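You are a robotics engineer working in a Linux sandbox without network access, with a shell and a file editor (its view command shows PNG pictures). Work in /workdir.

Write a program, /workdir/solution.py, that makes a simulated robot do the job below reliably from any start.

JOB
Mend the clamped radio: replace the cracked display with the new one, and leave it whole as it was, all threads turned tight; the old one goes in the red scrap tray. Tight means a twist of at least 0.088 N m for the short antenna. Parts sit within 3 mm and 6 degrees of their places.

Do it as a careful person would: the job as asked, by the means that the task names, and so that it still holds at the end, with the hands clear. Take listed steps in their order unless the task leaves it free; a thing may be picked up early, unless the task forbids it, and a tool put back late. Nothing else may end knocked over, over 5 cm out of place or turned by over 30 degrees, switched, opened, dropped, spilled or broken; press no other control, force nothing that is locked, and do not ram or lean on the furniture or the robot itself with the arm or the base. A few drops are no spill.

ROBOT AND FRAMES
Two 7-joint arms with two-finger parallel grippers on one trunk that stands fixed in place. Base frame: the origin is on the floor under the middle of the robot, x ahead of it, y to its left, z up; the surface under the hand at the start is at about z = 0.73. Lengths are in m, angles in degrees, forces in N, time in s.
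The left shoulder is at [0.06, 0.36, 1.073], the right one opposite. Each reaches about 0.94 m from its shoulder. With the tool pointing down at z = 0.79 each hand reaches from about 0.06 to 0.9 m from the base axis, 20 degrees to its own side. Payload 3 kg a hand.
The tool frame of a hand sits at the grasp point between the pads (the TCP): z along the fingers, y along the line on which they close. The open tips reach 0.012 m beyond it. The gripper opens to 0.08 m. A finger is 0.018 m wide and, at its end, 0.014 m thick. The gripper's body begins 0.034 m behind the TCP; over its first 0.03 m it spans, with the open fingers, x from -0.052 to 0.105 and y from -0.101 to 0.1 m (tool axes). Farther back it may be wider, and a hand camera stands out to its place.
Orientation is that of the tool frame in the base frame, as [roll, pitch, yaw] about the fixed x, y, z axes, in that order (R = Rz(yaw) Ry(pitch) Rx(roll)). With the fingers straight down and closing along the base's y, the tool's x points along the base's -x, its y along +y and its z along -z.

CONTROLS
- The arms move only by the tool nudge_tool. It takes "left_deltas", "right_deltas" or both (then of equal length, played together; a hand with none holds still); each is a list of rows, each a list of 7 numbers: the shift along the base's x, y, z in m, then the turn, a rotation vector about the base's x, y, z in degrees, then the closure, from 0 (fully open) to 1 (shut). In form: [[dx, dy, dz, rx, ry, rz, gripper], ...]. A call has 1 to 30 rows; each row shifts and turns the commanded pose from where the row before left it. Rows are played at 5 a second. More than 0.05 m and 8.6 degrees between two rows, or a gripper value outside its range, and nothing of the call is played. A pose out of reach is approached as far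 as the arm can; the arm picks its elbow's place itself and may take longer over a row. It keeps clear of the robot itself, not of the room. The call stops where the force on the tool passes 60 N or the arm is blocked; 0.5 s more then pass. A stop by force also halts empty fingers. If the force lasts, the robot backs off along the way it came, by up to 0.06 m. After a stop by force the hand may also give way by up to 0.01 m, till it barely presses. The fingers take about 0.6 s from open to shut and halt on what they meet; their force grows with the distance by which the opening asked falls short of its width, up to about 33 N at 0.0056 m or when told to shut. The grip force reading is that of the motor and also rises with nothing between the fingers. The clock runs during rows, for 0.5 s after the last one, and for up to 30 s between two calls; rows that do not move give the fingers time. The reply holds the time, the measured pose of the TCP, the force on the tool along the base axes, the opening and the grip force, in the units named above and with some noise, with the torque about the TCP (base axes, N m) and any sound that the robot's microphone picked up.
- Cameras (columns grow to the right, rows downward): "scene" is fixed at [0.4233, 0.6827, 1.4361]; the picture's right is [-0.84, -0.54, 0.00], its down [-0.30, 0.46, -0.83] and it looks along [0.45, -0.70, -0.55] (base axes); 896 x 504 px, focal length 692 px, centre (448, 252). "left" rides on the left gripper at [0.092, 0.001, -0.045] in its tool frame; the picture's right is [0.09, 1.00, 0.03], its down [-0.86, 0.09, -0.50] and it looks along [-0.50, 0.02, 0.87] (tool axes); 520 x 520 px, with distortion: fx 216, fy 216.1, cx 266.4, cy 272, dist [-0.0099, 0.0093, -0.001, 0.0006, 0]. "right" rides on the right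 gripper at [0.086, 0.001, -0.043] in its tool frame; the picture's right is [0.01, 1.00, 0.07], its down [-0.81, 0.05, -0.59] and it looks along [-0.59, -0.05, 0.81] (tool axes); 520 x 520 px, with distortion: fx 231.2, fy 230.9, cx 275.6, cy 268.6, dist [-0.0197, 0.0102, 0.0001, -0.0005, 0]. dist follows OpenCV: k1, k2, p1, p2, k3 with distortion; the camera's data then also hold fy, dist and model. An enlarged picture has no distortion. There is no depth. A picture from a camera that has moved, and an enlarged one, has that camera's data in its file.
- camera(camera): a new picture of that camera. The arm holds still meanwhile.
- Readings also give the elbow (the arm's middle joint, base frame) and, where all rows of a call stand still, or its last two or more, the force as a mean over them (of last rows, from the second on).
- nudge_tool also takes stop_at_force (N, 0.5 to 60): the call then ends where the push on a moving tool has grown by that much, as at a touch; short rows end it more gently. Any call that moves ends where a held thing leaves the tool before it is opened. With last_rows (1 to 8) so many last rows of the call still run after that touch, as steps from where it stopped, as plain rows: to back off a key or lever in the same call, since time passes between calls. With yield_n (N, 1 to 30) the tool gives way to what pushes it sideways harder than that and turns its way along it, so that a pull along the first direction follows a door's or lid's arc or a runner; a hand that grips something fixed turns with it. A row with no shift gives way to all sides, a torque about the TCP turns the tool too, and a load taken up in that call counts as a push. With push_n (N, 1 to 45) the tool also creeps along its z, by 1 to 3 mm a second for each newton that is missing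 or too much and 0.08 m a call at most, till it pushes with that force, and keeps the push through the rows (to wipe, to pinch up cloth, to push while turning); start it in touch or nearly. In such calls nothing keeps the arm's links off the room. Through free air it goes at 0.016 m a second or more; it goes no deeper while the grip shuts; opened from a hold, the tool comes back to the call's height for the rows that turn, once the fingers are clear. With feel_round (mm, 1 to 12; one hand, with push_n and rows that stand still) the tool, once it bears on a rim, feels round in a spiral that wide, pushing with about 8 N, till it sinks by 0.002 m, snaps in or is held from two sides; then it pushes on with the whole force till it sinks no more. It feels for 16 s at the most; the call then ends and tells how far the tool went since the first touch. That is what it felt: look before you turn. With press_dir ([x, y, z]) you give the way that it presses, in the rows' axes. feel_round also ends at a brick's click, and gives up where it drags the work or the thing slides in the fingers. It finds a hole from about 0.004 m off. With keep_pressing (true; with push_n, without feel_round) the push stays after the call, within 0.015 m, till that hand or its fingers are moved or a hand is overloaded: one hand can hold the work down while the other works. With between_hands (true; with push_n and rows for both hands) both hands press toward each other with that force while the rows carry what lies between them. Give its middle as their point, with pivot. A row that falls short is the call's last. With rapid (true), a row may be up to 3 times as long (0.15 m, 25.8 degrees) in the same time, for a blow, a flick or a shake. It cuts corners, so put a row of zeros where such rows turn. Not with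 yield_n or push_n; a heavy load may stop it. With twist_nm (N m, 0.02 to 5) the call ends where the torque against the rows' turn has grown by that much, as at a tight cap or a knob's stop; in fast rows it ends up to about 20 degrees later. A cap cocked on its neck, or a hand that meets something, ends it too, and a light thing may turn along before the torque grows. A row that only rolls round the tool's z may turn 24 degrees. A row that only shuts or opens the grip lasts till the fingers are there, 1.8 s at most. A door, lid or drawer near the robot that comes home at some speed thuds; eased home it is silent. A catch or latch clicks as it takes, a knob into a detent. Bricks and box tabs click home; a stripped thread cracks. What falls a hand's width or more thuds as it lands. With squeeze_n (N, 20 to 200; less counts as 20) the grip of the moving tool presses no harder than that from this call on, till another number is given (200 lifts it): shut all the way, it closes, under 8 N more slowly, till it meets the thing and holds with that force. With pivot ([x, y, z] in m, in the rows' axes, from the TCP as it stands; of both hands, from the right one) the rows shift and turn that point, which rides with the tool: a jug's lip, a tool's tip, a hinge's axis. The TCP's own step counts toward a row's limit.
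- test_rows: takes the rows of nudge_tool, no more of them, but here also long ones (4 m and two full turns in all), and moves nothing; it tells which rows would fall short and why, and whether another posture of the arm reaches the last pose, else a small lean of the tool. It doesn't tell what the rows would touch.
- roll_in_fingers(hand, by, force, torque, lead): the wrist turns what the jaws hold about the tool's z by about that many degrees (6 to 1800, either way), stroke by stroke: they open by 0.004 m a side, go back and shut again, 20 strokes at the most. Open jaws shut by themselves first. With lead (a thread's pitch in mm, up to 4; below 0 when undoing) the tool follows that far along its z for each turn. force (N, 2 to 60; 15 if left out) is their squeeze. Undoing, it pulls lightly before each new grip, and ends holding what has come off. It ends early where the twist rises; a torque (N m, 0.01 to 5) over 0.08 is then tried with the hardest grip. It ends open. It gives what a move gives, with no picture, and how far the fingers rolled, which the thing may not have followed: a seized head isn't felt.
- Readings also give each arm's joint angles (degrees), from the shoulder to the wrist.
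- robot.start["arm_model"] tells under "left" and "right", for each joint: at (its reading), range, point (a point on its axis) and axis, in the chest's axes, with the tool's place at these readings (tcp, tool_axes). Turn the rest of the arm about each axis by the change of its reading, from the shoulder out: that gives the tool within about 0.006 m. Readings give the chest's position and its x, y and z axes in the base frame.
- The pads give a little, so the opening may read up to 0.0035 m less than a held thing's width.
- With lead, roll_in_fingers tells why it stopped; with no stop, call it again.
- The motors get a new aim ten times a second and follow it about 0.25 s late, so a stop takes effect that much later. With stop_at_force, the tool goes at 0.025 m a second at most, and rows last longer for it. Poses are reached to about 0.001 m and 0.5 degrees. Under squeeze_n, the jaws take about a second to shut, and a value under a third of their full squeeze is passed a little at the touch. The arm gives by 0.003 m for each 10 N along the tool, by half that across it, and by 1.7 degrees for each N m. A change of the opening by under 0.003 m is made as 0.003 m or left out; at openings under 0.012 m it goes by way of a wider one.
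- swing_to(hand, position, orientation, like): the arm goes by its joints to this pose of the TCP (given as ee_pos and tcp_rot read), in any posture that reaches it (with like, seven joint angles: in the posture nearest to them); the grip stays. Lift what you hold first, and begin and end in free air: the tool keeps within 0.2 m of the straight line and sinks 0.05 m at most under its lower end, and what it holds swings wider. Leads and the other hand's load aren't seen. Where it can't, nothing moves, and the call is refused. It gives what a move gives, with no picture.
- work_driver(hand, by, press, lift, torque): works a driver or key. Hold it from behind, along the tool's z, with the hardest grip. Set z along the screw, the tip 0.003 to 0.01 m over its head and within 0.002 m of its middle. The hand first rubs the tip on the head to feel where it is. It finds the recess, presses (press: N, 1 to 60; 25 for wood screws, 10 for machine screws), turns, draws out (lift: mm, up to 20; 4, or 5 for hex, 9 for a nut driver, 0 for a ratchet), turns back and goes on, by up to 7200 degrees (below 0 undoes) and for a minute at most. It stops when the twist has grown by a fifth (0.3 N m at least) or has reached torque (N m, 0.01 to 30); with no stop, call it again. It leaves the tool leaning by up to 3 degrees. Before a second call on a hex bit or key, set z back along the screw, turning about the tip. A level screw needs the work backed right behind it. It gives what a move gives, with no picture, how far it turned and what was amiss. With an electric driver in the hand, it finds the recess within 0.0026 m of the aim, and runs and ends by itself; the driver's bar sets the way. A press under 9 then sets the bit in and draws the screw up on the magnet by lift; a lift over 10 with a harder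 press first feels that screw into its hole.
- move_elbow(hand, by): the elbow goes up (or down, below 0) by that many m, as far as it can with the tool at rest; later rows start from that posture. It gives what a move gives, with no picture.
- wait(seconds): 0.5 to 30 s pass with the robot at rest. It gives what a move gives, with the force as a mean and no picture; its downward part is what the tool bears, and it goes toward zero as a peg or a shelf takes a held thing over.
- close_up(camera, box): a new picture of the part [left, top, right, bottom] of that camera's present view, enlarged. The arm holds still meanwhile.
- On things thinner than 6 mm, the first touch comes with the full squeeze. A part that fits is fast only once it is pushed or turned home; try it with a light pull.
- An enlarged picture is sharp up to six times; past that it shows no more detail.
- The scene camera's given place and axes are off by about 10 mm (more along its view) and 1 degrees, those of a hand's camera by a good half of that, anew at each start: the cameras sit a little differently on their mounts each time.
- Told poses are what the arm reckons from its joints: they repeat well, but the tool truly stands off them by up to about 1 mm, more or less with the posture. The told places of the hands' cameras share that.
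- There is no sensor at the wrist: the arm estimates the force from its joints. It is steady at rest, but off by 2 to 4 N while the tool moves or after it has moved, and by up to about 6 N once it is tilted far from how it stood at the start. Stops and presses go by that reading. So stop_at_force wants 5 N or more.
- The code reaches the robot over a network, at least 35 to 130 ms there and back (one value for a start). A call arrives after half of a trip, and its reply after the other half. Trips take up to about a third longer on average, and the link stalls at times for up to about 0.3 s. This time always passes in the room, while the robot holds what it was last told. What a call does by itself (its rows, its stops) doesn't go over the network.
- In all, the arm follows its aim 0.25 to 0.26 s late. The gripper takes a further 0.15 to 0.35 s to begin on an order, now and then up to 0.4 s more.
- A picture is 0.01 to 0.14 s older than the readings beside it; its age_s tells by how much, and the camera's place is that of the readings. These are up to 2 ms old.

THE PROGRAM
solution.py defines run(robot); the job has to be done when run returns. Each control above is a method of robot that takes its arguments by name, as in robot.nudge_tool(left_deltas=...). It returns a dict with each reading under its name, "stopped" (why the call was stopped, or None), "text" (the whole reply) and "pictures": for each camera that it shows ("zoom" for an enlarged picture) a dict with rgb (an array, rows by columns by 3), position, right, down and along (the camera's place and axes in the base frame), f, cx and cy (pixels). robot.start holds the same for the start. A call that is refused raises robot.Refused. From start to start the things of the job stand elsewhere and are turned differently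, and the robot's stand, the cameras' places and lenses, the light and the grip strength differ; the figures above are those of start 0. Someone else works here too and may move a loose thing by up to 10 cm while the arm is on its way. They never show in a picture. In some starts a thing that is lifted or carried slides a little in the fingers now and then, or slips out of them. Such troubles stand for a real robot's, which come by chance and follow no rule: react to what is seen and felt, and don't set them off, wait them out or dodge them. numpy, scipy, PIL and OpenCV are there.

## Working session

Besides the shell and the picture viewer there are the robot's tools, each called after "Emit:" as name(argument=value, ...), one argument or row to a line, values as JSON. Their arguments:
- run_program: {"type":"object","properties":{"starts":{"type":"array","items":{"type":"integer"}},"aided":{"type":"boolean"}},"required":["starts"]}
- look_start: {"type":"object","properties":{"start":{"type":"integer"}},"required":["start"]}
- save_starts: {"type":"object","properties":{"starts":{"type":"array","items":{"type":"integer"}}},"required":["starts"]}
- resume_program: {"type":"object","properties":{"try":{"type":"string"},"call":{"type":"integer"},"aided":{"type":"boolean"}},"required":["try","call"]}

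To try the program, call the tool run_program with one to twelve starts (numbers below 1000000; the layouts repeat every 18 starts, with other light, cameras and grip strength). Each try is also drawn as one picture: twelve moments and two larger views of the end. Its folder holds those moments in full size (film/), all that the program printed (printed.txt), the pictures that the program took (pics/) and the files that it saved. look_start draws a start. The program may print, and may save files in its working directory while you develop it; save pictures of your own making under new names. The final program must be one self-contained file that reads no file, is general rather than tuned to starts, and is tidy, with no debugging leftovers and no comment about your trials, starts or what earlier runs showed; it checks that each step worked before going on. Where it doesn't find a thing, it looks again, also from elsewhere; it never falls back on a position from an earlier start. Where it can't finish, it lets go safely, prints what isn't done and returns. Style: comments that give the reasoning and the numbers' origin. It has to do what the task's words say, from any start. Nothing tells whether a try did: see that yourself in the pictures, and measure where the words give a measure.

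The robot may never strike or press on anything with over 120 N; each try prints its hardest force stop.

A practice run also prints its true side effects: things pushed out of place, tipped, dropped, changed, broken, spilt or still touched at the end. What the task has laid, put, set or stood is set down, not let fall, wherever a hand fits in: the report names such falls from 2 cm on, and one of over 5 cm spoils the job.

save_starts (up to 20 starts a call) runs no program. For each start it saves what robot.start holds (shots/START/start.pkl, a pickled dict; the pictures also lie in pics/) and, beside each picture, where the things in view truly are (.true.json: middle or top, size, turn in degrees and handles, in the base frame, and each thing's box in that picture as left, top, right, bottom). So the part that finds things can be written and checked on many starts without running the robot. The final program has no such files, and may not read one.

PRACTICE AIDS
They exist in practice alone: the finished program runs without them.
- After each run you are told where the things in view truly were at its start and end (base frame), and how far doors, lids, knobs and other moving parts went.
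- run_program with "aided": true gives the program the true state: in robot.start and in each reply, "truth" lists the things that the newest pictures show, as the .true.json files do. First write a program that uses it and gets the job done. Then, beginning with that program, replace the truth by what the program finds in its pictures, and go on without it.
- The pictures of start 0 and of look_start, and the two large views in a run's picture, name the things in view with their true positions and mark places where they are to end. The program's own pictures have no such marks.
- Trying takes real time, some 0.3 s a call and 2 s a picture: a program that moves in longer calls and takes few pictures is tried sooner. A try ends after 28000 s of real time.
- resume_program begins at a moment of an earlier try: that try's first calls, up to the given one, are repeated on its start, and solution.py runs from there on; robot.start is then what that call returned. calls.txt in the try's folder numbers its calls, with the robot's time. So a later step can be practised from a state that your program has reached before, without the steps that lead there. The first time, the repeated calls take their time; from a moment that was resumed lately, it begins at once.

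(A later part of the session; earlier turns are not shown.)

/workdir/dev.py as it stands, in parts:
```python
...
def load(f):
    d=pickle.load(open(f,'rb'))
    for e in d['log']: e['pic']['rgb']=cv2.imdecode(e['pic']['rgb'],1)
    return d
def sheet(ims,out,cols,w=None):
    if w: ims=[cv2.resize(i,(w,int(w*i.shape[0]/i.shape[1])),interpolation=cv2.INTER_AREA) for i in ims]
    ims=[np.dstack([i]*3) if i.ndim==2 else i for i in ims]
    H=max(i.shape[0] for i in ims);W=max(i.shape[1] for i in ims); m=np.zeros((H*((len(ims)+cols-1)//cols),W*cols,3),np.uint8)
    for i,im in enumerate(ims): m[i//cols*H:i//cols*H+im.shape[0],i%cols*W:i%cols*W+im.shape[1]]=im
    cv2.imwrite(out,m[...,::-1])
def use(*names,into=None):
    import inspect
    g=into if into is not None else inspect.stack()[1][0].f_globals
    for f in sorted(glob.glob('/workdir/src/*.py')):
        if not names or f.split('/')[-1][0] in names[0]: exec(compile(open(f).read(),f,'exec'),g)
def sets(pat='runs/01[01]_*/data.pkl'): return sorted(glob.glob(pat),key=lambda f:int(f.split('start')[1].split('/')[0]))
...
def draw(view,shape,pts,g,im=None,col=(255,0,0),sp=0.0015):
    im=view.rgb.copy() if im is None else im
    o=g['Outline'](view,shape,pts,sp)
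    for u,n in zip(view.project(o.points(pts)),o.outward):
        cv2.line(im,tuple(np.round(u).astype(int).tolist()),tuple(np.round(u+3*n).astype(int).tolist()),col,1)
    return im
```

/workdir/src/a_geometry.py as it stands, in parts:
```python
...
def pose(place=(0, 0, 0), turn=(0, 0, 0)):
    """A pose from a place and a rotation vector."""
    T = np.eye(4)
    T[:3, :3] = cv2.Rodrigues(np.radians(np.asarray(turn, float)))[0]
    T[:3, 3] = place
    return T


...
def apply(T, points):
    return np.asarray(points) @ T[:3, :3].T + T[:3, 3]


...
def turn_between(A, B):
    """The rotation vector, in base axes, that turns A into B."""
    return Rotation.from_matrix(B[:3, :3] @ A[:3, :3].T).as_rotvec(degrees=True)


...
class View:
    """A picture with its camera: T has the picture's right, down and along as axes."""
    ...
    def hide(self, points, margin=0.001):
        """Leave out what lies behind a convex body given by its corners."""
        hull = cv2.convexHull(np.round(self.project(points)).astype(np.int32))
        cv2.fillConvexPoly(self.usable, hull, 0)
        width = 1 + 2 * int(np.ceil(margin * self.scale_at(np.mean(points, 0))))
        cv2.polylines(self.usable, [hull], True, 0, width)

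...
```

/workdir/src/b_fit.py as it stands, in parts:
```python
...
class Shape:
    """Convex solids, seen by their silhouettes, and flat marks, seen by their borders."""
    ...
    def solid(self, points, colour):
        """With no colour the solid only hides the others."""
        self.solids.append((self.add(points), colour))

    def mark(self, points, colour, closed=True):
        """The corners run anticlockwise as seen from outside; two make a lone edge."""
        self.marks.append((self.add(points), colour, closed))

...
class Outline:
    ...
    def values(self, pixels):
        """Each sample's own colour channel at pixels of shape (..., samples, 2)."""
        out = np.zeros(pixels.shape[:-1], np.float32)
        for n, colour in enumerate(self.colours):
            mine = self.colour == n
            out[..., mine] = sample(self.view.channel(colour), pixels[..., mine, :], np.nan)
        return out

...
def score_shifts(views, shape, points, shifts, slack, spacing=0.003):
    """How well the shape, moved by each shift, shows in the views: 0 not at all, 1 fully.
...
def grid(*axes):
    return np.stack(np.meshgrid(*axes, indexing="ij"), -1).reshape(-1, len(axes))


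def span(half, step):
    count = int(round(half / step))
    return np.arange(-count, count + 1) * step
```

View /workdir/pics/a.png

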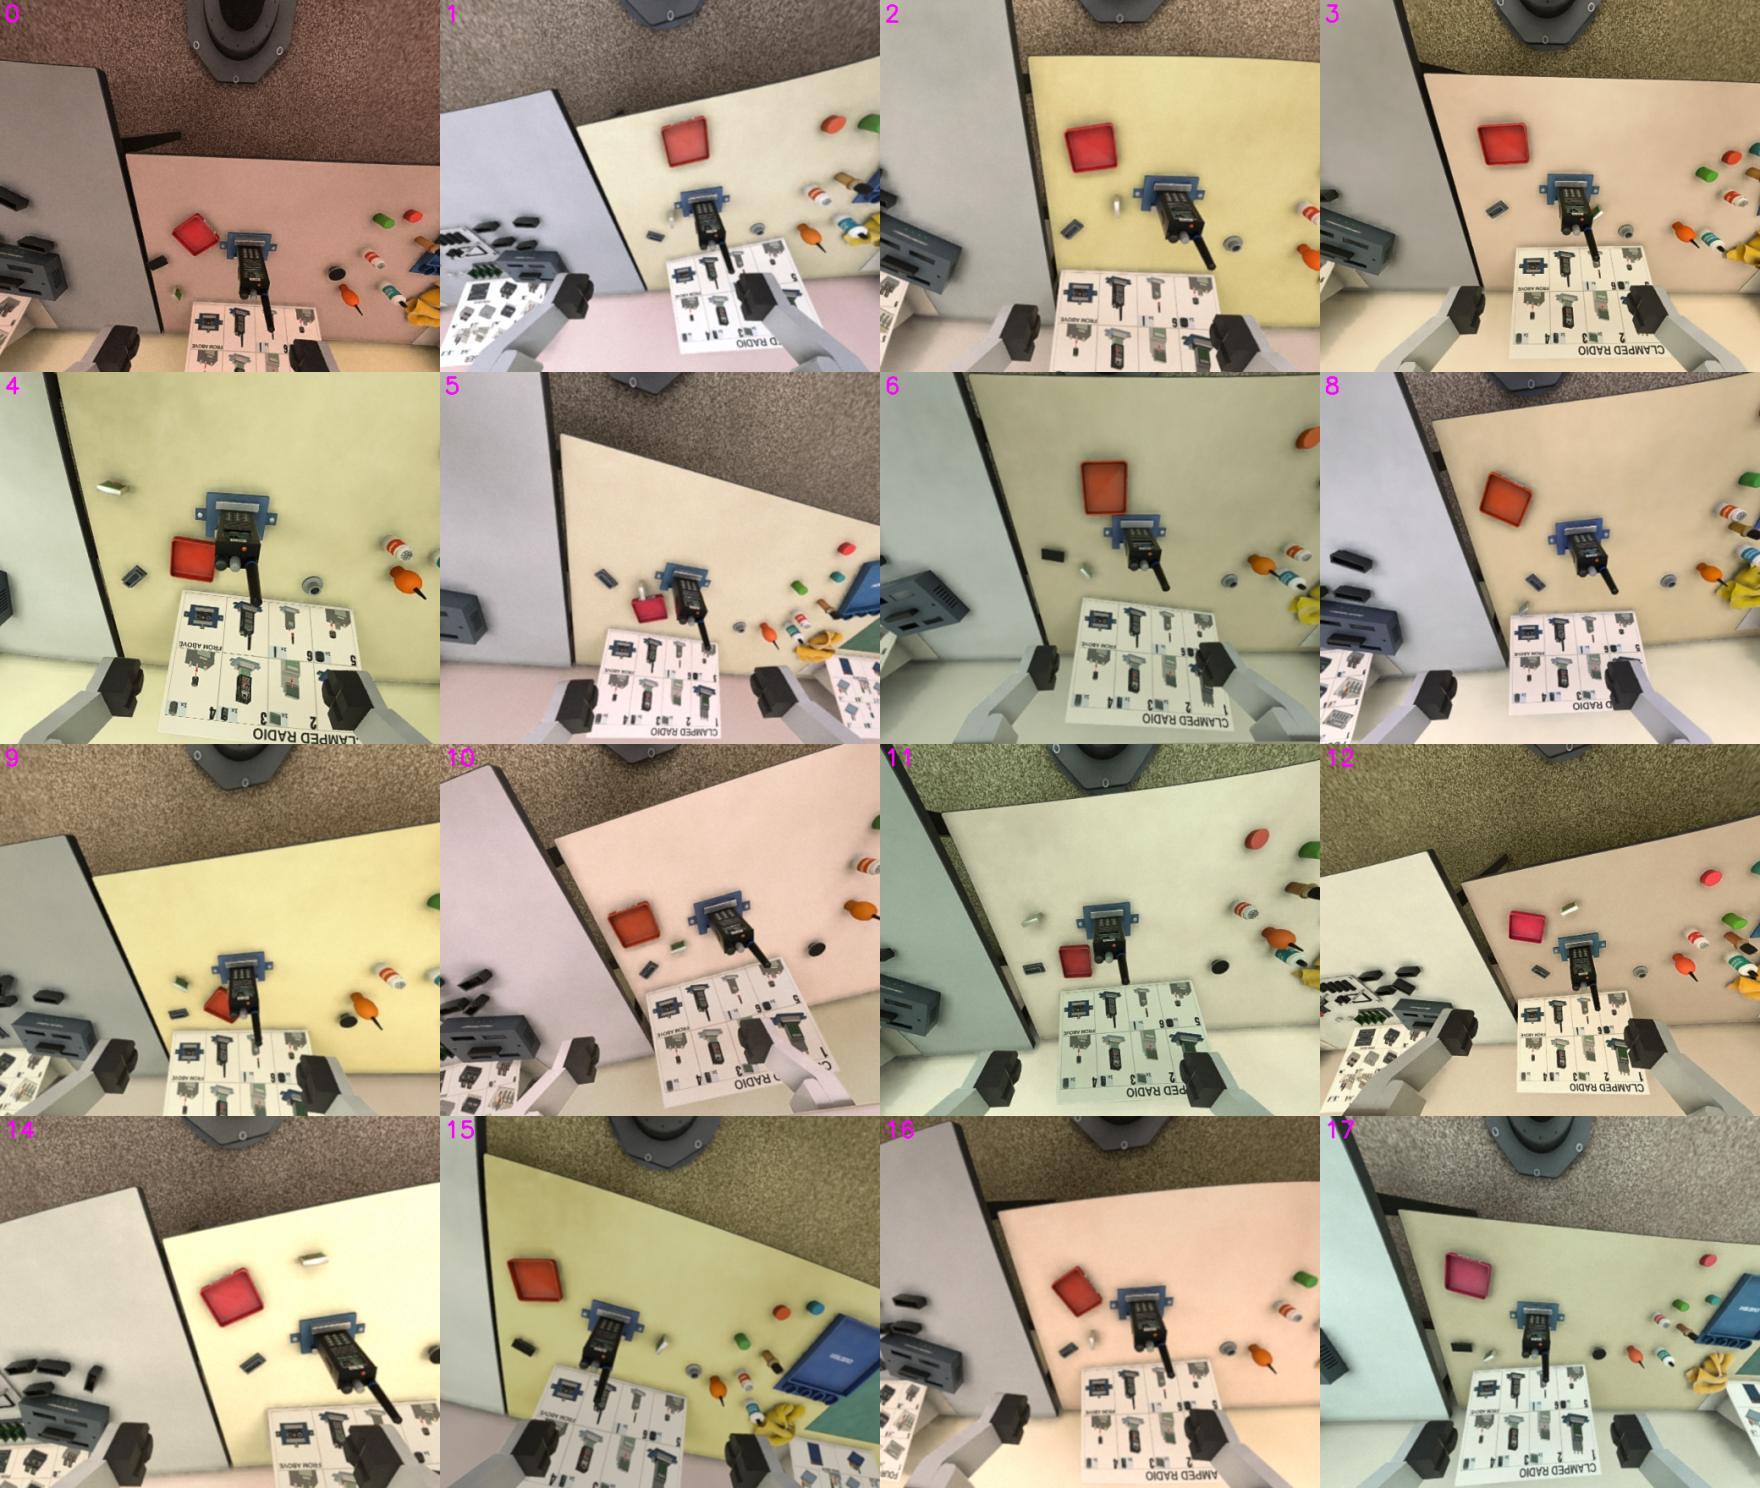

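```bash
cd /workdir && cat > src/c_models.py <<'E'


# ---------------------------------------------------------------------------
# Models. Their measures are in mm, read off enlarged pictures.
# ---------------------------------------------------------------------------

def box(xs, ys, zs):
    return grid(xs, ys, zs) / 1000


def turned(profile, count=24):
    """The corners of a round body about z, from (radius, z) pairs."""
    angles = np.arange(count) * 2 * np.pi / count
    return np.array([(r * np.cos(a), r * np.sin(a), z) for r, z in profile for a in angles]) / 1000


def on_finger(points, gap, sign):
    """Tool-frame places of points whose y counts outward from a pad's face."""
    return (points + gap / 2 * Y) * (1, sign, 1)


def pad_shape(gap):
    """Four straight edges of each black pad: tip, seam on the side, seam at the heel, heel."""
    ends = np.array([(6.8, 1.6, 11.6), (6.8, 8.0, 11.6), (9.05, 9.38, 6.8), (9.05, 9.38, -5.1),
                     (8.0, 7.98, -5.68), (-6.0, 7.98, -5.68), (-8.57, 7.3, -5.22), (-8.57, 1.7, -5.22)])
    shape = Shape()
    for sign in (-1, 1):
        for edge in on_finger(ends / 1000, gap, sign)[::-sign].reshape(-1, 2, 3):
            shape.mark(edge, "dark", closed=False)
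    return shape


def finger_bodies(gap):
    """Convex hulls of each finger's tip and of its slanting shank."""
    tip = box((-9.2, 9.2), (0, 14.5), (-7, 12))
    shank = np.vstack([box((-9.5, 9.5), (7, 17), [-5]), box((-11, 11), (17, 34), [-35])])
    return [on_finger(body, gap, sign) for body in (tip, shank) for sign in (-1, 1)]


def mount_correction(shots):
    """How a hand camera really sits, from (view, tool pose, gap) shots of its own pads.

    The pads at two openings are a target of known size right at the TCP.
    """
    told = inv(shots[0][1]) @ shots[0][0].T
    shifts = grid(span(0.012, 0.001), span(0.012, 0.001), span(0.024, 0.001)) @ told[:3, :3].T
    scenes, score = [], 0
    for view, _, gap in shots:
        view.T, shape = told, pad_shape(gap)
        score = score + score_shifts([view], shape, shape.points, shifts, 0.001)
        scenes.append((view, shape, lambda x, points=shape.points: apply(pose(x[:3], x[3:]), points)))
    x, support = fit(scenes, [*shifts[score.argmax()], 0, 0, 0], [0.005] * 3 + [1.5] * 3,
                     (0.0015, 0.001, 0.0005, 0.0003))
    return inv(told) @ inv(pose(x[:3], x[3:])) @ told, support
E
cat > t_cal.py <<'E'
from dev import *; use('abc'); import time
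S=pickle.load(open('sfm.pkl','rb')); out={}; ims=[]
for f in sets():
    d=load(f)
    for side in ('left','right'):
        sh=[]
        for e in d['log']:
            if e['side']==side and e['tag']=='pad':
                T=pose(e['p']); T[:3,:3]=e['R']; sh.append((View(e['pic']),T,e['gap']))
        t=time.time(); C,q=mount_correction(sh); out[f,side]=C
        print(f[9:-9],side,np.round(C[:3,3]*1000,1),np.round(turn_between(np.eye(4),C),2),round(q,2),np.round(S[f],2) if side=='left' else '',round(time.time()-t,1))
    if len(ims)<3:
        e=[e for e in d['log'] if e['tag']=='survey'][-1]; v=View(e['pic'],out[f,'left']); T=pose(e['p']); T[:3,:3]=e['R']
        for b in finger_bodies(e['gap'])+[box((-32,32),(-101,101),(-34,-45))]: v.hide(apply(T,b),0)
        im=v.rgb.copy(); im[v.usable==0,1]//=2; ims.append(im[260:])
sheet(ims,'pics/a.png',1,1040)
pickle.dump(out,open('cal.pkl','wb'))
E
python t_cal.py
```

```text
start0 left [-3.  -6.7  0.9] [ 0.11  0.22 -0.08] 0.98 [-2.19 -6.06  0.89 -0.04  0.21  0.11] 0.3
start0 right [-0.2 -5.5 -0.2] [-0.16 -0.65 -0.39] 0.86  0.2
start1 left [-1.7 -1.   5.5] [0.06 0.37 0.59] 0.95 [ -6.57 -17.53  28.81  -1.13   1.16   1.09] 0.2
start1 right [-3.5 -0.1 -3. ] [ 0.04 -0.31 -0.18] 0.96  0.2
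start2 left [-5.7 -0.6 -6.1] [-0.25  0.11 -0.54] 0.98 [-4.58 -0.37 -6.21 -0.15 -0.03 -0.45] 0.2
start2 right [ 0.6 -2.  -6.3] [ 0.2  -0.66  0.8 ] 0.85  0.2
start3 left [-2.1 -1.9 -7.7] [ 0.27  0.39 -0.03] 0.94 [ -1.84   0.95 -10.85   0.34   0.31   0.18] 0.2
start3 right [ 3.5 -3.6  0.9] [ 0.39 -0.18  0.19] 0.96  0.2
start4 left [ 0.9  1.4 -9.9] [ 0.45 -0.18  0.5 ] 0.83 [ 1.35  1.09 -9.28  0.33 -0.07  0.43] 0.2
start4 right [-9.1 -0.8  1.1] [-0.17  0.1   0.16] 0.98  0.2
start5 left [-6.2 -8.8  4.6] [-0.19 -0.04  0.37] 0.93 [-5.54 -7.8   5.31 -0.14 -0.16  0.57] 0.2
start5 right [ 0.6 -1.1 -4.4] [0.22 0.77 0.51] 0.91  0.2
start6 left [-4.   4.2 -7.2] [ 0.43 -0.08  0.27] 0.96 [-3.44  5.28 -7.34  0.49 -0.15  0.4 ] 0.2
start6 right [  1.5   1.4 -10.4] [0.07 0.47 0.11] 0.92  0.2
start8 left [ 2.3 -4.1 -6.3] [-0.51 -0.17 -0.16] 0.98 [ 1.58 -6.41 -3.17 -0.46 -0.07 -0.11] 0.2
start8 right [ 3.  -2.6  7.9] [-0.22 -0.41  0.02] 0.94  0.2
start9 left [-0.6  2.2  1.2] [-0.48 -0.72 -0.1 ] 0.93 [-0.74  0.97  1.6  -0.48 -0.7  -0.17] 0.2
start9 right [-4.3 -7.5  4.6] [0.21 0.51 0.86] 0.97  0.2
start10 left [ -0.4  -1.9 -13.9] [-0.41 -0.03 -0.07] 0.97 [  0.45  -0.59 -14.42  -0.27  -0.24   0.12] 0.3
start10 right [ 5.6 -4.7 11.7] [-0.33 -0.29  0.26] 0.94  0.2
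start11 left [-0.5 -0.7  3.4] [ 0.05  0.51 -0.31] 0.94 [-0.62 -0.74  2.32  0.06  0.66 -0.37] 0.3
start11 right [-4.5  3.1  1.6] [-0.13  0.13  0.05] 0.94  0.2
start12 left [-2.6 -1.9 -1.2] [ 0.11 -0.16 -0.22] 0.94 [-2.93 -5.5   1.81  0.03 -0.05 -0.07] 0.2
start12 right [-0.3  2.1  7.9] [-0.06  0.36 -0.26] 0.95  0.2
start14 left [-0.   1.2 -6.2] [0.71 0.58 0.24] 0.96 [ 0.72 -0.03 -5.14  0.71  0.59  0.36] 0.2
start14 right [-5.8 -3.9 -8.5] [-0.08  0.46  0.11] 0.97  0.2
start15 left [ 1.8 -2.   0.1] [-0.47  0.33  0.67] 0.93 [ 1.71 -2.44  1.   -0.38  0.26  0.84] 0.3
start15 right [ 2.4 -4.2  0.6] [ 0.1  -0.2   0.29] 0.93  0.2
start16 left [-0.2  1.7  0.4] [ 0.16  0.04 -0.42] 0.94 [-0.82  1.84 -0.03  0.11  0.03 -0.65] 0.2
start16 right [0.8 1.7 5.7] [ 0.55 -0.14 -0.19] 0.92  0.2
start17 left [ 1.8 -3.   5.1] [-0.24  0.42 -0.06] 0.96 [ 2.1  -2.68  3.85 -0.32  0.27  0.02] 0.2
start17 right [ 0.2 -7.6  6.5] [ 0.32 -0.24 -0.16] 0.96  0.3
```

View /workdir/pics/a.png

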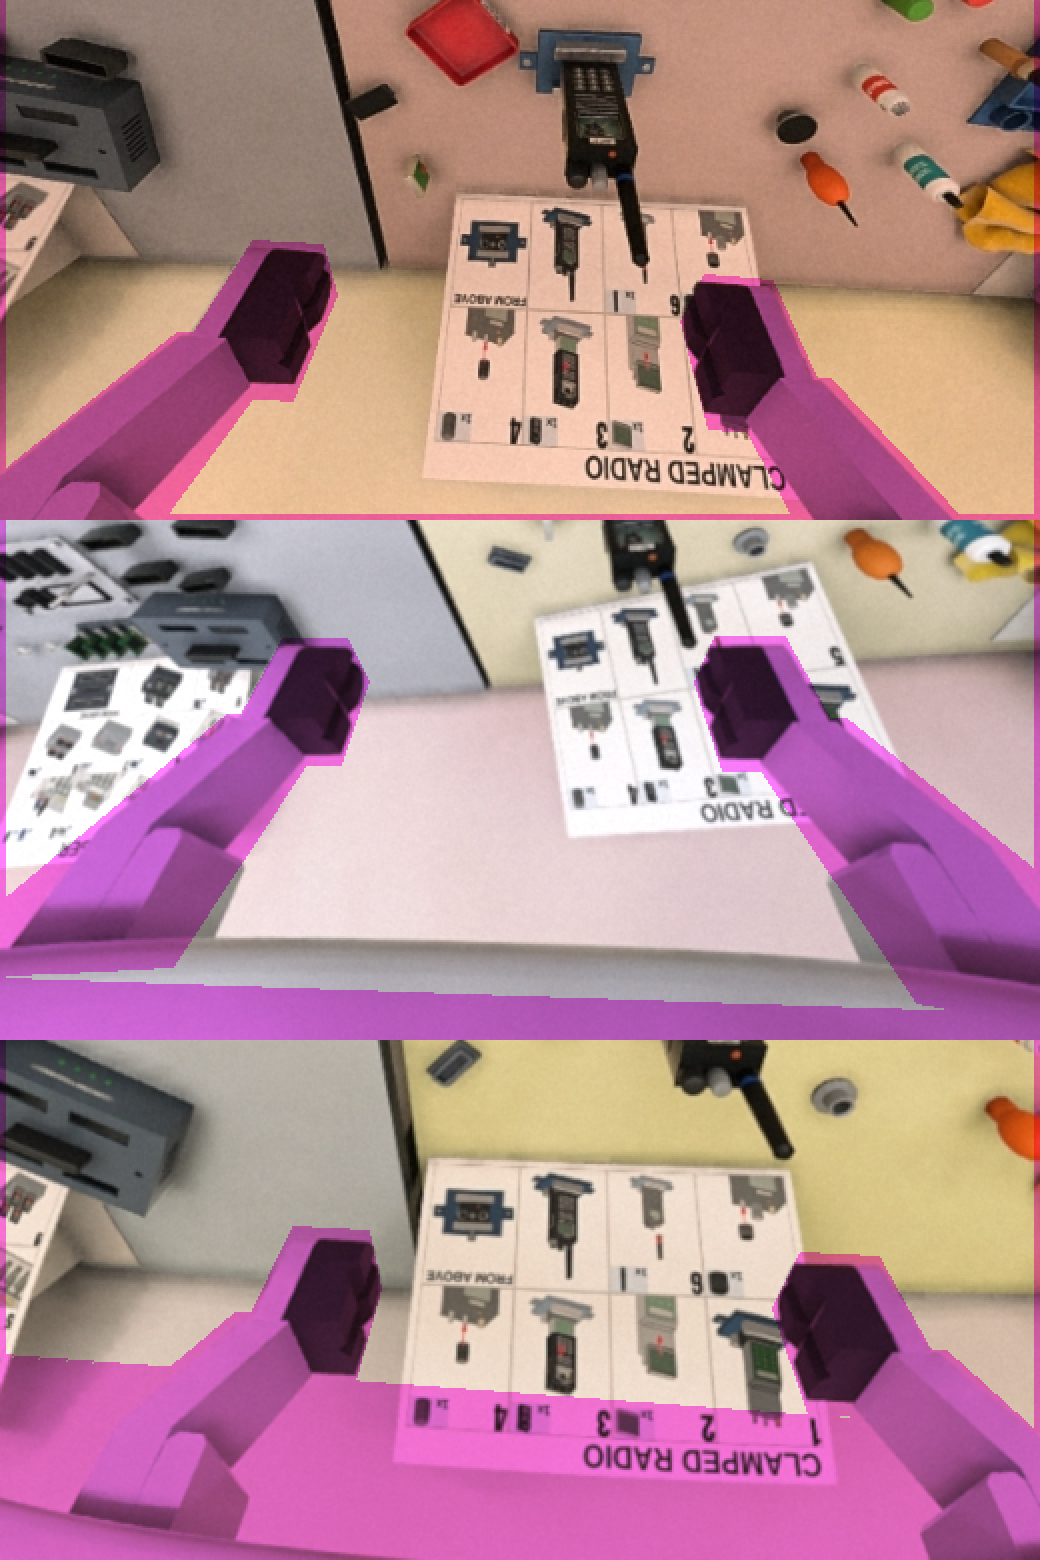

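```bash
cd /workdir && python -c "
from dev import *
ims=[]
for f in ['runs/011_start3/data.pkl','runs/011_start10/data.pkl']:
    d=load(f); ims+=[((e['pic']['rgb']/255.)**0.7*255).astype(np.uint8) for e in d['log'] if e['tag']=='radio']
sheet(ims,'pics/a.png',3)
for f in sets():
    t=load(f)['truth']
    if 'radio housing' in t:
        print(f[9:-9],[t[n]['size'] for n in ('radio housing','short antenna','channel knob','volume knob','new display')],round(t['radio housing']['foot_top_z'][1]-t['new display']['foot_top_z'][0],3), t.get('scrap tray',{}).get('size'))
"
```

```text
start0 [[0.062, 0.04, 0.122], [0.017, 0.017, 0.088], [0.015, 0.015, 0.02], [0.019, 0.019, 0.017], [0.043, 0.011, 0.041]] 0.157 [0.098, 0.093, 0.022]
start1 [[0.062, 0.04, 0.122], [0.017, 0.017, 0.087], [0.015, 0.015, 0.02], [0.019, 0.019, 0.017], [0.044, 0.011, 0.041]] 0.156 [0.102, 0.094, 0.023]
start2 [[0.059, 0.038, 0.111], [0.016, 0.016, 0.079], [0.014, 0.014, 0.018], [0.018, 0.018, 0.016], [0.042, 0.01, 0.037]] 0.142 [0.094, 0.085, 0.022]
start3 [[0.06, 0.039, 0.121], [0.016, 0.016, 0.087], [0.014, 0.014, 0.02], [0.018, 0.018, 0.017], [0.042, 0.011, 0.04]] 0.155 [0.102, 0.083, 0.021]
start4 [[0.059, 0.038, 0.127], [0.016, 0.016, 0.091], [0.014, 0.014, 0.021], [0.018, 0.018, 0.018], [0.042, 0.01, 0.042]] 0.162 [0.096, 0.091, 0.02]
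start5 [[0.062, 0.04, 0.112], [0.017, 0.017, 0.08], [0.015, 0.015, 0.019], [0.019, 0.019, 0.016], [0.043, 0.011, 0.037]] 0.143 [0.097, 0.094, 0.022]
start6 [[0.058, 0.038, 0.118], [0.016, 0.016, 0.085], [0.014, 0.014, 0.02], [0.018, 0.018, 0.017], [0.041, 0.01, 0.039]] 0.152 None
start8 [[0.059, 0.038, 0.112], [0.016, 0.016, 0.081], [0.014, 0.014, 0.019], [0.018, 0.018, 0.016], [0.042, 0.01, 0.037]] 0.144 [0.096, 0.085, 0.022]
start9 [[0.06, 0.039, 0.111], [0.016, 0.016, 0.08], [0.014, 0.014, 0.019], [0.018, 0.018, 0.016], [0.042, 0.011, 0.037]] 0.143 [0.103, 0.092, 0.024]
start10 [[0.06, 0.039, 0.113], [0.016, 0.016, 0.081], [0.014, 0.014, 0.019], [0.018, 0.018, 0.016], [0.042, 0.011, 0.038]] 0.145 [0.104, 0.096, 0.022]
start11 [[0.06, 0.039, 0.125], [0.016, 0.016, 0.09], [0.014, 0.014, 0.021], [0.018, 0.018, 0.018], [0.042, 0.011, 0.042]] 0.16 [0.098, 0.083, 0.023]
start12 [[0.062, 0.04, 0.116], [0.017, 0.017, 0.083], [0.015, 0.015, 0.019], [0.019, 0.019, 0.016], [0.044, 0.011, 0.039]] 0.149 [0.1, 0.086, 0.023]
start14 [[0.06, 0.039, 0.115], [0.016, 0.016, 0.083], [0.014, 0.014, 0.019], [0.018, 0.018, 0.016], [0.042, 0.011, 0.038]] 0.148 [0.102, 0.092, 0.022]
start15 [[0.059, 0.038, 0.117], [0.016, 0.016, 0.084], [0.014, 0.014, 0.02], [0.018, 0.018, 0.017], [0.041, 0.01, 0.039]] 0.15 [0.1, 0.092, 0.021]
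start16 [[0.06, 0.039, 0.123], [0.016, 0.016, 0.088], [0.014, 0.014, 0.02], [0.018, 0.018, 0.017], [0.042, 0.011, 0.041]] 0.157 [0.106, 0.083, 0.023]
start17 [[0.062, 0.04, 0.122], [0.017, 0.017, 0.088], [0.015, 0.015, 0.02], [0.019, 0.019, 0.017], [0.043, 0.011, 0.041]] 0.157 [0.101, 0.092, 0.024]
```

View /workdir/pics/a.png

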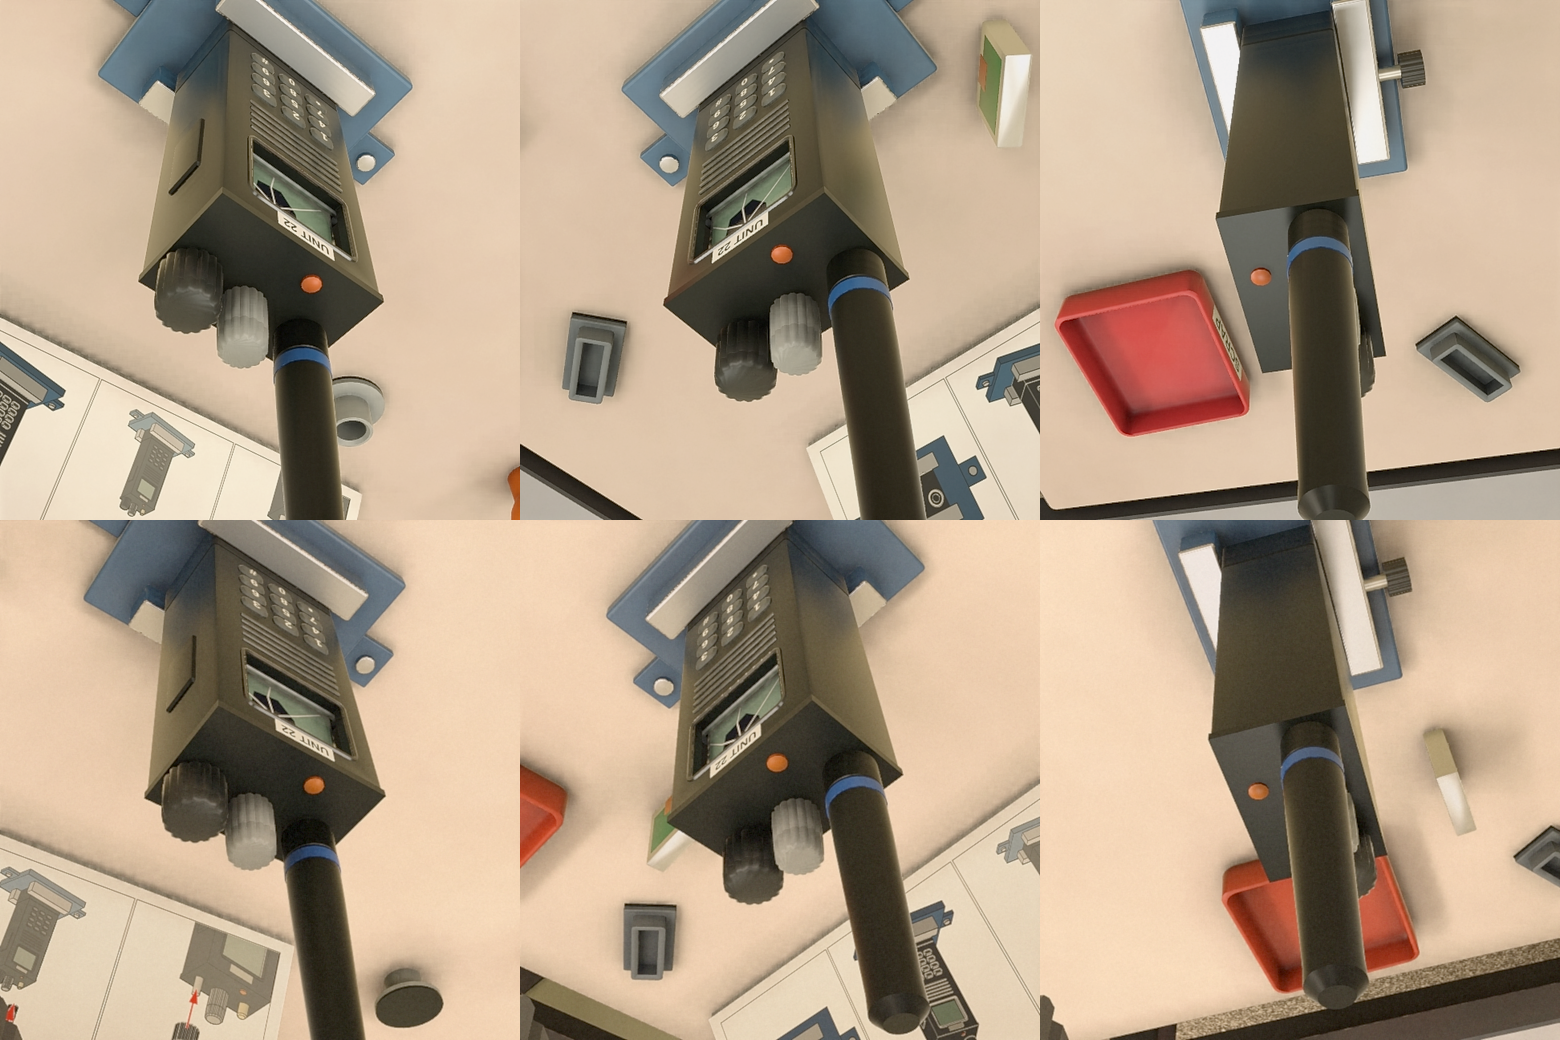

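```bash
cd /workdir && cat >> dev.py <<'E'
def views_of(f,g,tags,side=None):
    C=pickle.load(open('/workdir/cal.pkl','rb')); d=load(f); out=[]
    for e in d['log']:
        if e['tag'] in tags and side in (None,e['side']):
            v=g['View'](e['pic'],C[f,e['side']]); T=g['pose'](e['p']); T[:3,:3]=e['R']
            for b in g['finger_bodies'](e['gap']): v.hide(g['apply'](T,b))
            out.append(v)
    return out,d['truth']
E
cat > t_radio0.py <<'E'
from dev import *; use('abc')
G=dict(bd=18.8,bw=29.5,ch=1.0,pd=19.5,pw=30,pz=118,sx=7,ay=20.3,cy=-2,vy=-20.7,a0=8.1,a1=7.8,a2=6.3,a2z=83,a3=3.5,c0=7.1,c1=6,cz=18,v0=9.1,v1=8,vz=15,kx0=-42,kx1=42,ky=52,kz=8,lx=-11,ly=9,lr=2.5,lz=120.8,ty=12,tz0=112,tz1=118)
def model(g):
    s=Shape(); g=type('G',(),g)
    s.solid(np.vstack([box((-g.bd,g.bd),(-g.bw+g.ch,g.bw-g.ch),(0,g.pz)),box((-g.bd+g.ch,g.bd-g.ch),(-g.bw,g.bw),(0,g.pz))]),'dark')
    s.solid(box((-g.pd,g.pd),(-30,30),(g.pz,120)),'dark')
    s.solid(turned([(g.a0,0),(g.a1,16),(g.a2,g.a2z),(g.a3,86.3)])+np.array([g.sx,g.ay,120])/1000,'dark')
    s.solid(turned([(g.c0,0),(g.c0,g.cz),(g.c1,20)])+np.array([g.sx,g.cy,120])/1000,'dark')
    s.solid(turned([(g.v0,0),(g.v0,g.vz),(g.v1,17)])+np.array([g.sx,g.vy,120])/1000,'dark')
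    s.mark(turned([(g.lr,g.lz)],12)+np.array([g.lx,g.ly,0])/1000,'red')
    s.mark(np.array([(-g.pd,g.ty,g.tz0),(-g.pd,-g.ty,g.tz0),(-g.pd,-g.ty,g.tz1),(-g.pd,g.ty,g.tz1)])/1000,'light')
    s.solid(box((g.kx0,g.kx1),(-g.ky,g.ky),(-34,-34+g.kz)),'blue')
    return s
def place(x,pts): return apply(pose(x[:3],x[3]*Z),(pts-0.12*Z)*[x[4],x[4],x[5]])
D=[];Xs=[];T=[]
for f in sets():
    vs,t=views_of(f,globals(),['radio']); sv,_=views_of(f,globals(),['survey'],'left')
    if not vs: continue
    h=t['radio housing']; D.append(vs+sv[-1:]); Xs.append([*h['centre'][:2],h['foot_top_z'][1],h['yaw']+90,h['size'][0]/.06,h['size'][2]/.12])
Xs=np.array(Xs);T=Xs.copy(); K=list(G)
for it in range(4):
    sh=model(G); Q=[]
    for n,vs in enumerate(D):
        Xs[n],q=fit([(v,sh,lambda x:place(x,sh.points)) for v in vs],Xs[n],[.003]*3+[3,.03,.03],[0.002,0.001,0.0005]); Q.append(q)
    import functools
    M=functools.lru_cache(None)(lambda g:model(dict(zip(K,g))).points)
    g,q=fit([(v,sh,lambda g,x=x:place(x,M(tuple(g)))) for vs,x in zip(D,Xs) for v in vs],list(G.values()),np.ones(len(K)),[0.006,0.003,0.001] if it<2 else [0.0006]); G=dict(zip(K,g))
print({k:round(float(v),1) for k,v in G.items()}); print(np.round(np.column_stack([(Xs-T)*[1000,1000,1000,1,60,120],Q]),2))
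sh=model(G); sheet([draw(v,sh,place(Xs[n],sh.points),globals()) for n in (3,) for v in D[n][:3]],'pics/a.png',3)
E
time python t_radio0.py
```

```text
{'bd': 18.6, 'bw': 28.6, 'ch': -0.7, 'pd': 19.4, 'pw': 30.0, 'pz': 120.0, 'sx': 6.8, 'ay': 20.2, 'cy': -1.8, 'vy': -20.7, 'a0': 8.5, 'a1': 7.8, 'a2': 6.0, 'a2z': 84.7, 'a3': 5.0, 'c0': 7.1, 'c1': 6.7, 'cz': 16.1, 'v0': 8.8, 'v1': 8.2, 'vz': 15.5, 'kx0': -42.1, 'kx1': 42.6, 'ky': 56.6, 'kz': 5.7, 'lx': -11.6, 'ly': 8.7, 'lr': 3.4, 'lz': 121.0, 'ty': 11.0, 'tz0': 108.2, 'tz1': 116.3}
[[-0.57 -1.2  -1.51 -0.35 -0.05 -0.81  0.48]
 [-0.35 -1.14 -0.39  0.49  0.16 -4.46  0.5 ]
 [ 0.49  0.37 -0.45  0.78  0.41 -3.37  0.61]
 [ 0.88 -0.21 -0.57  0.89  0.22 -2.84  0.61]
 [ 0.03 -0.23 -0.37 -0.18  0.66 -3.58  0.6 ]
 [-0.01 -1.04  0.44  0.22 -0.04 -3.54  0.53]
 [-0.43  0.04  0.03  0.17  0.46 -2.69  0.56]
 [-0.    0.59 -0.49  0.16 -0.05 -3.63  0.63]
 [ 0.34 -0.19  0.5   0.47 -0.44 -3.81  0.56]
 [-0.64 -0.45 -0.43  0.37  0.18 -3.59  0.57]
 [ 0.45 -0.72  0.07 -0.17 -0.11 -2.76  0.53]
 [-0.04  0.52 -0.47  0.22  0.25 -3.78  0.56]
 [-0.04 -0.07  0.01  0.09 -0.38 -3.91  0.57]
 [ 0.83  0.25  0.34 -0.08 -0.17 -4.42  0.48]
 [-0.17  0.43  0.51  0.24 -0.06 -4.34  0.43]
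 [-0.53 -0.45 -0.42  0.62 -0.15 -2.96  0.53]]
real	0m11.243s
user	0m11.679s
sys	0m0.643s
```

View /workdir/pics/a.png

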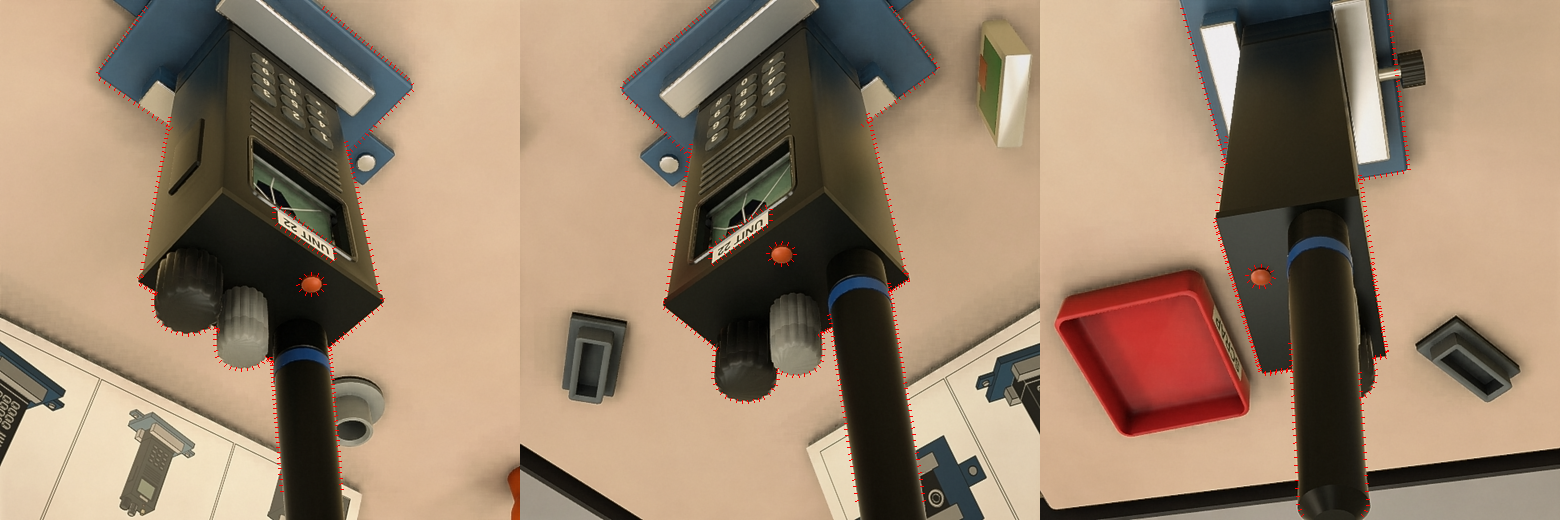

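```bash
cd /workdir && python - <<'E'
s=open('t_radio0.py').read()
s=s.replace("G=dict(bd=18.8,bw=29.5,ch=1.0","G=dict(bd=19.3,bw=29.6,ch=1.0").replace("kx0=-42,kx1=42,ky=52,kz=8,lx=-11,ly=9,lr=2.5,lz=120.8,ty=12,tz0=112,tz1=118","kx0=-42,kx1=43,ky=57.5,kz=8,lx=-11.6,ly=8.7,lr=3.4,lz=121,ty=11,tz0=108.2,tz1=116.3")
s=s.replace("[.003]*3+[3,.03,.03],[0.002,0.001,0.0005])","[.003]*3+([3,1e-5,1e-5] if it<3 else [3,.03,.03]),[0.002,0.001,0.0007])").replace("h['size'][2]/.12]","(h['foot_top_z'][1]-t['new display']['foot_top_z'][0])/.154]")
s=s.replace("    import functools","    if it==3: break\n    import functools")
open('t_radio0.py','w').write(s)
E
time python t_radio0.py
```

```text
{'bd': 19.4, 'bw': 29.1, 'ch': 0.4, 'pd': 19.4, 'pw': 30.0, 'pz': 120.0, 'sx': 6.8, 'ay': 20.2, 'cy': -1.8, 'vy': -20.7, 'a0': 8.5, 'a1': 7.8, 'a2': 6.0, 'a2z': 82.6, 'a3': 2.6, 'c0': 7.0, 'c1': 6.2, 'cz': 18.7, 'v0': 8.9, 'v1': 7.8, 'vz': 15.2, 'kx0': -41.5, 'kx1': 42.5, 'ky': 56.3, 'kz': 10.1, 'lx': -11.6, 'ly': 8.7, 'lr': 3.5, 'lz': 120.9, 'ty': 11.0, 'tz0': 108.5, 'tz1': 116.5}
[[-0.56 -1.17 -1.46 -0.43 -0.08 -0.04  0.58]
 [-0.32 -1.08 -0.55  0.38  0.19  0.21  0.53]
 [ 0.53  0.39 -0.45  0.74  0.36 -0.09  0.66]
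 [ 0.92 -0.21 -0.54  0.92  0.16  0.27  0.63]
 [ 0.06 -0.15 -0.34 -0.25  0.48 -0.19  0.7 ]
 [ 0.04 -1.04  0.41  0.39 -0.12  0.26  0.52]
 [-0.41  0.09  0.07  0.17  0.24 -0.05  0.64]
 [ 0.02  0.61 -0.48  0.12 -0.12 -0.86  0.65]
 [ 0.38 -0.18  0.37  0.42 -0.28 -0.67  0.6 ]
 [-0.62 -0.46 -0.44  0.39  0.15  0.03  0.59]
 [ 0.47 -0.61  0.18 -0.19 -0.27  0.73  0.59]
 [ 0.02  0.59 -0.5   0.12  0.22 -0.35  0.61]
 [-0.02 -0.03  0.11  0.07 -0.44 -0.57  0.55]
 [ 0.83  0.24  0.27  0.14 -0.15 -0.62  0.53]
 [-0.38  0.49  0.36  0.66  0.13 -0.18  0.49]
 [-0.47 -0.46 -0.32  0.75 -0.26 -0.7   0.55]]
real	0m11.467s
user	0m11.825s
sys	0m0.606s
```

```bash
cd /workdir
python -c "
from dev import *
ims=[]
for f in sets():
    d=load(f); ims+=[e['pic']['rgb'][60:460,60:460] for e in d['log'] if e['tag']=='display']
sheet(ims,'pics/a.png',8,220)
"
```

```text
(no output)
```

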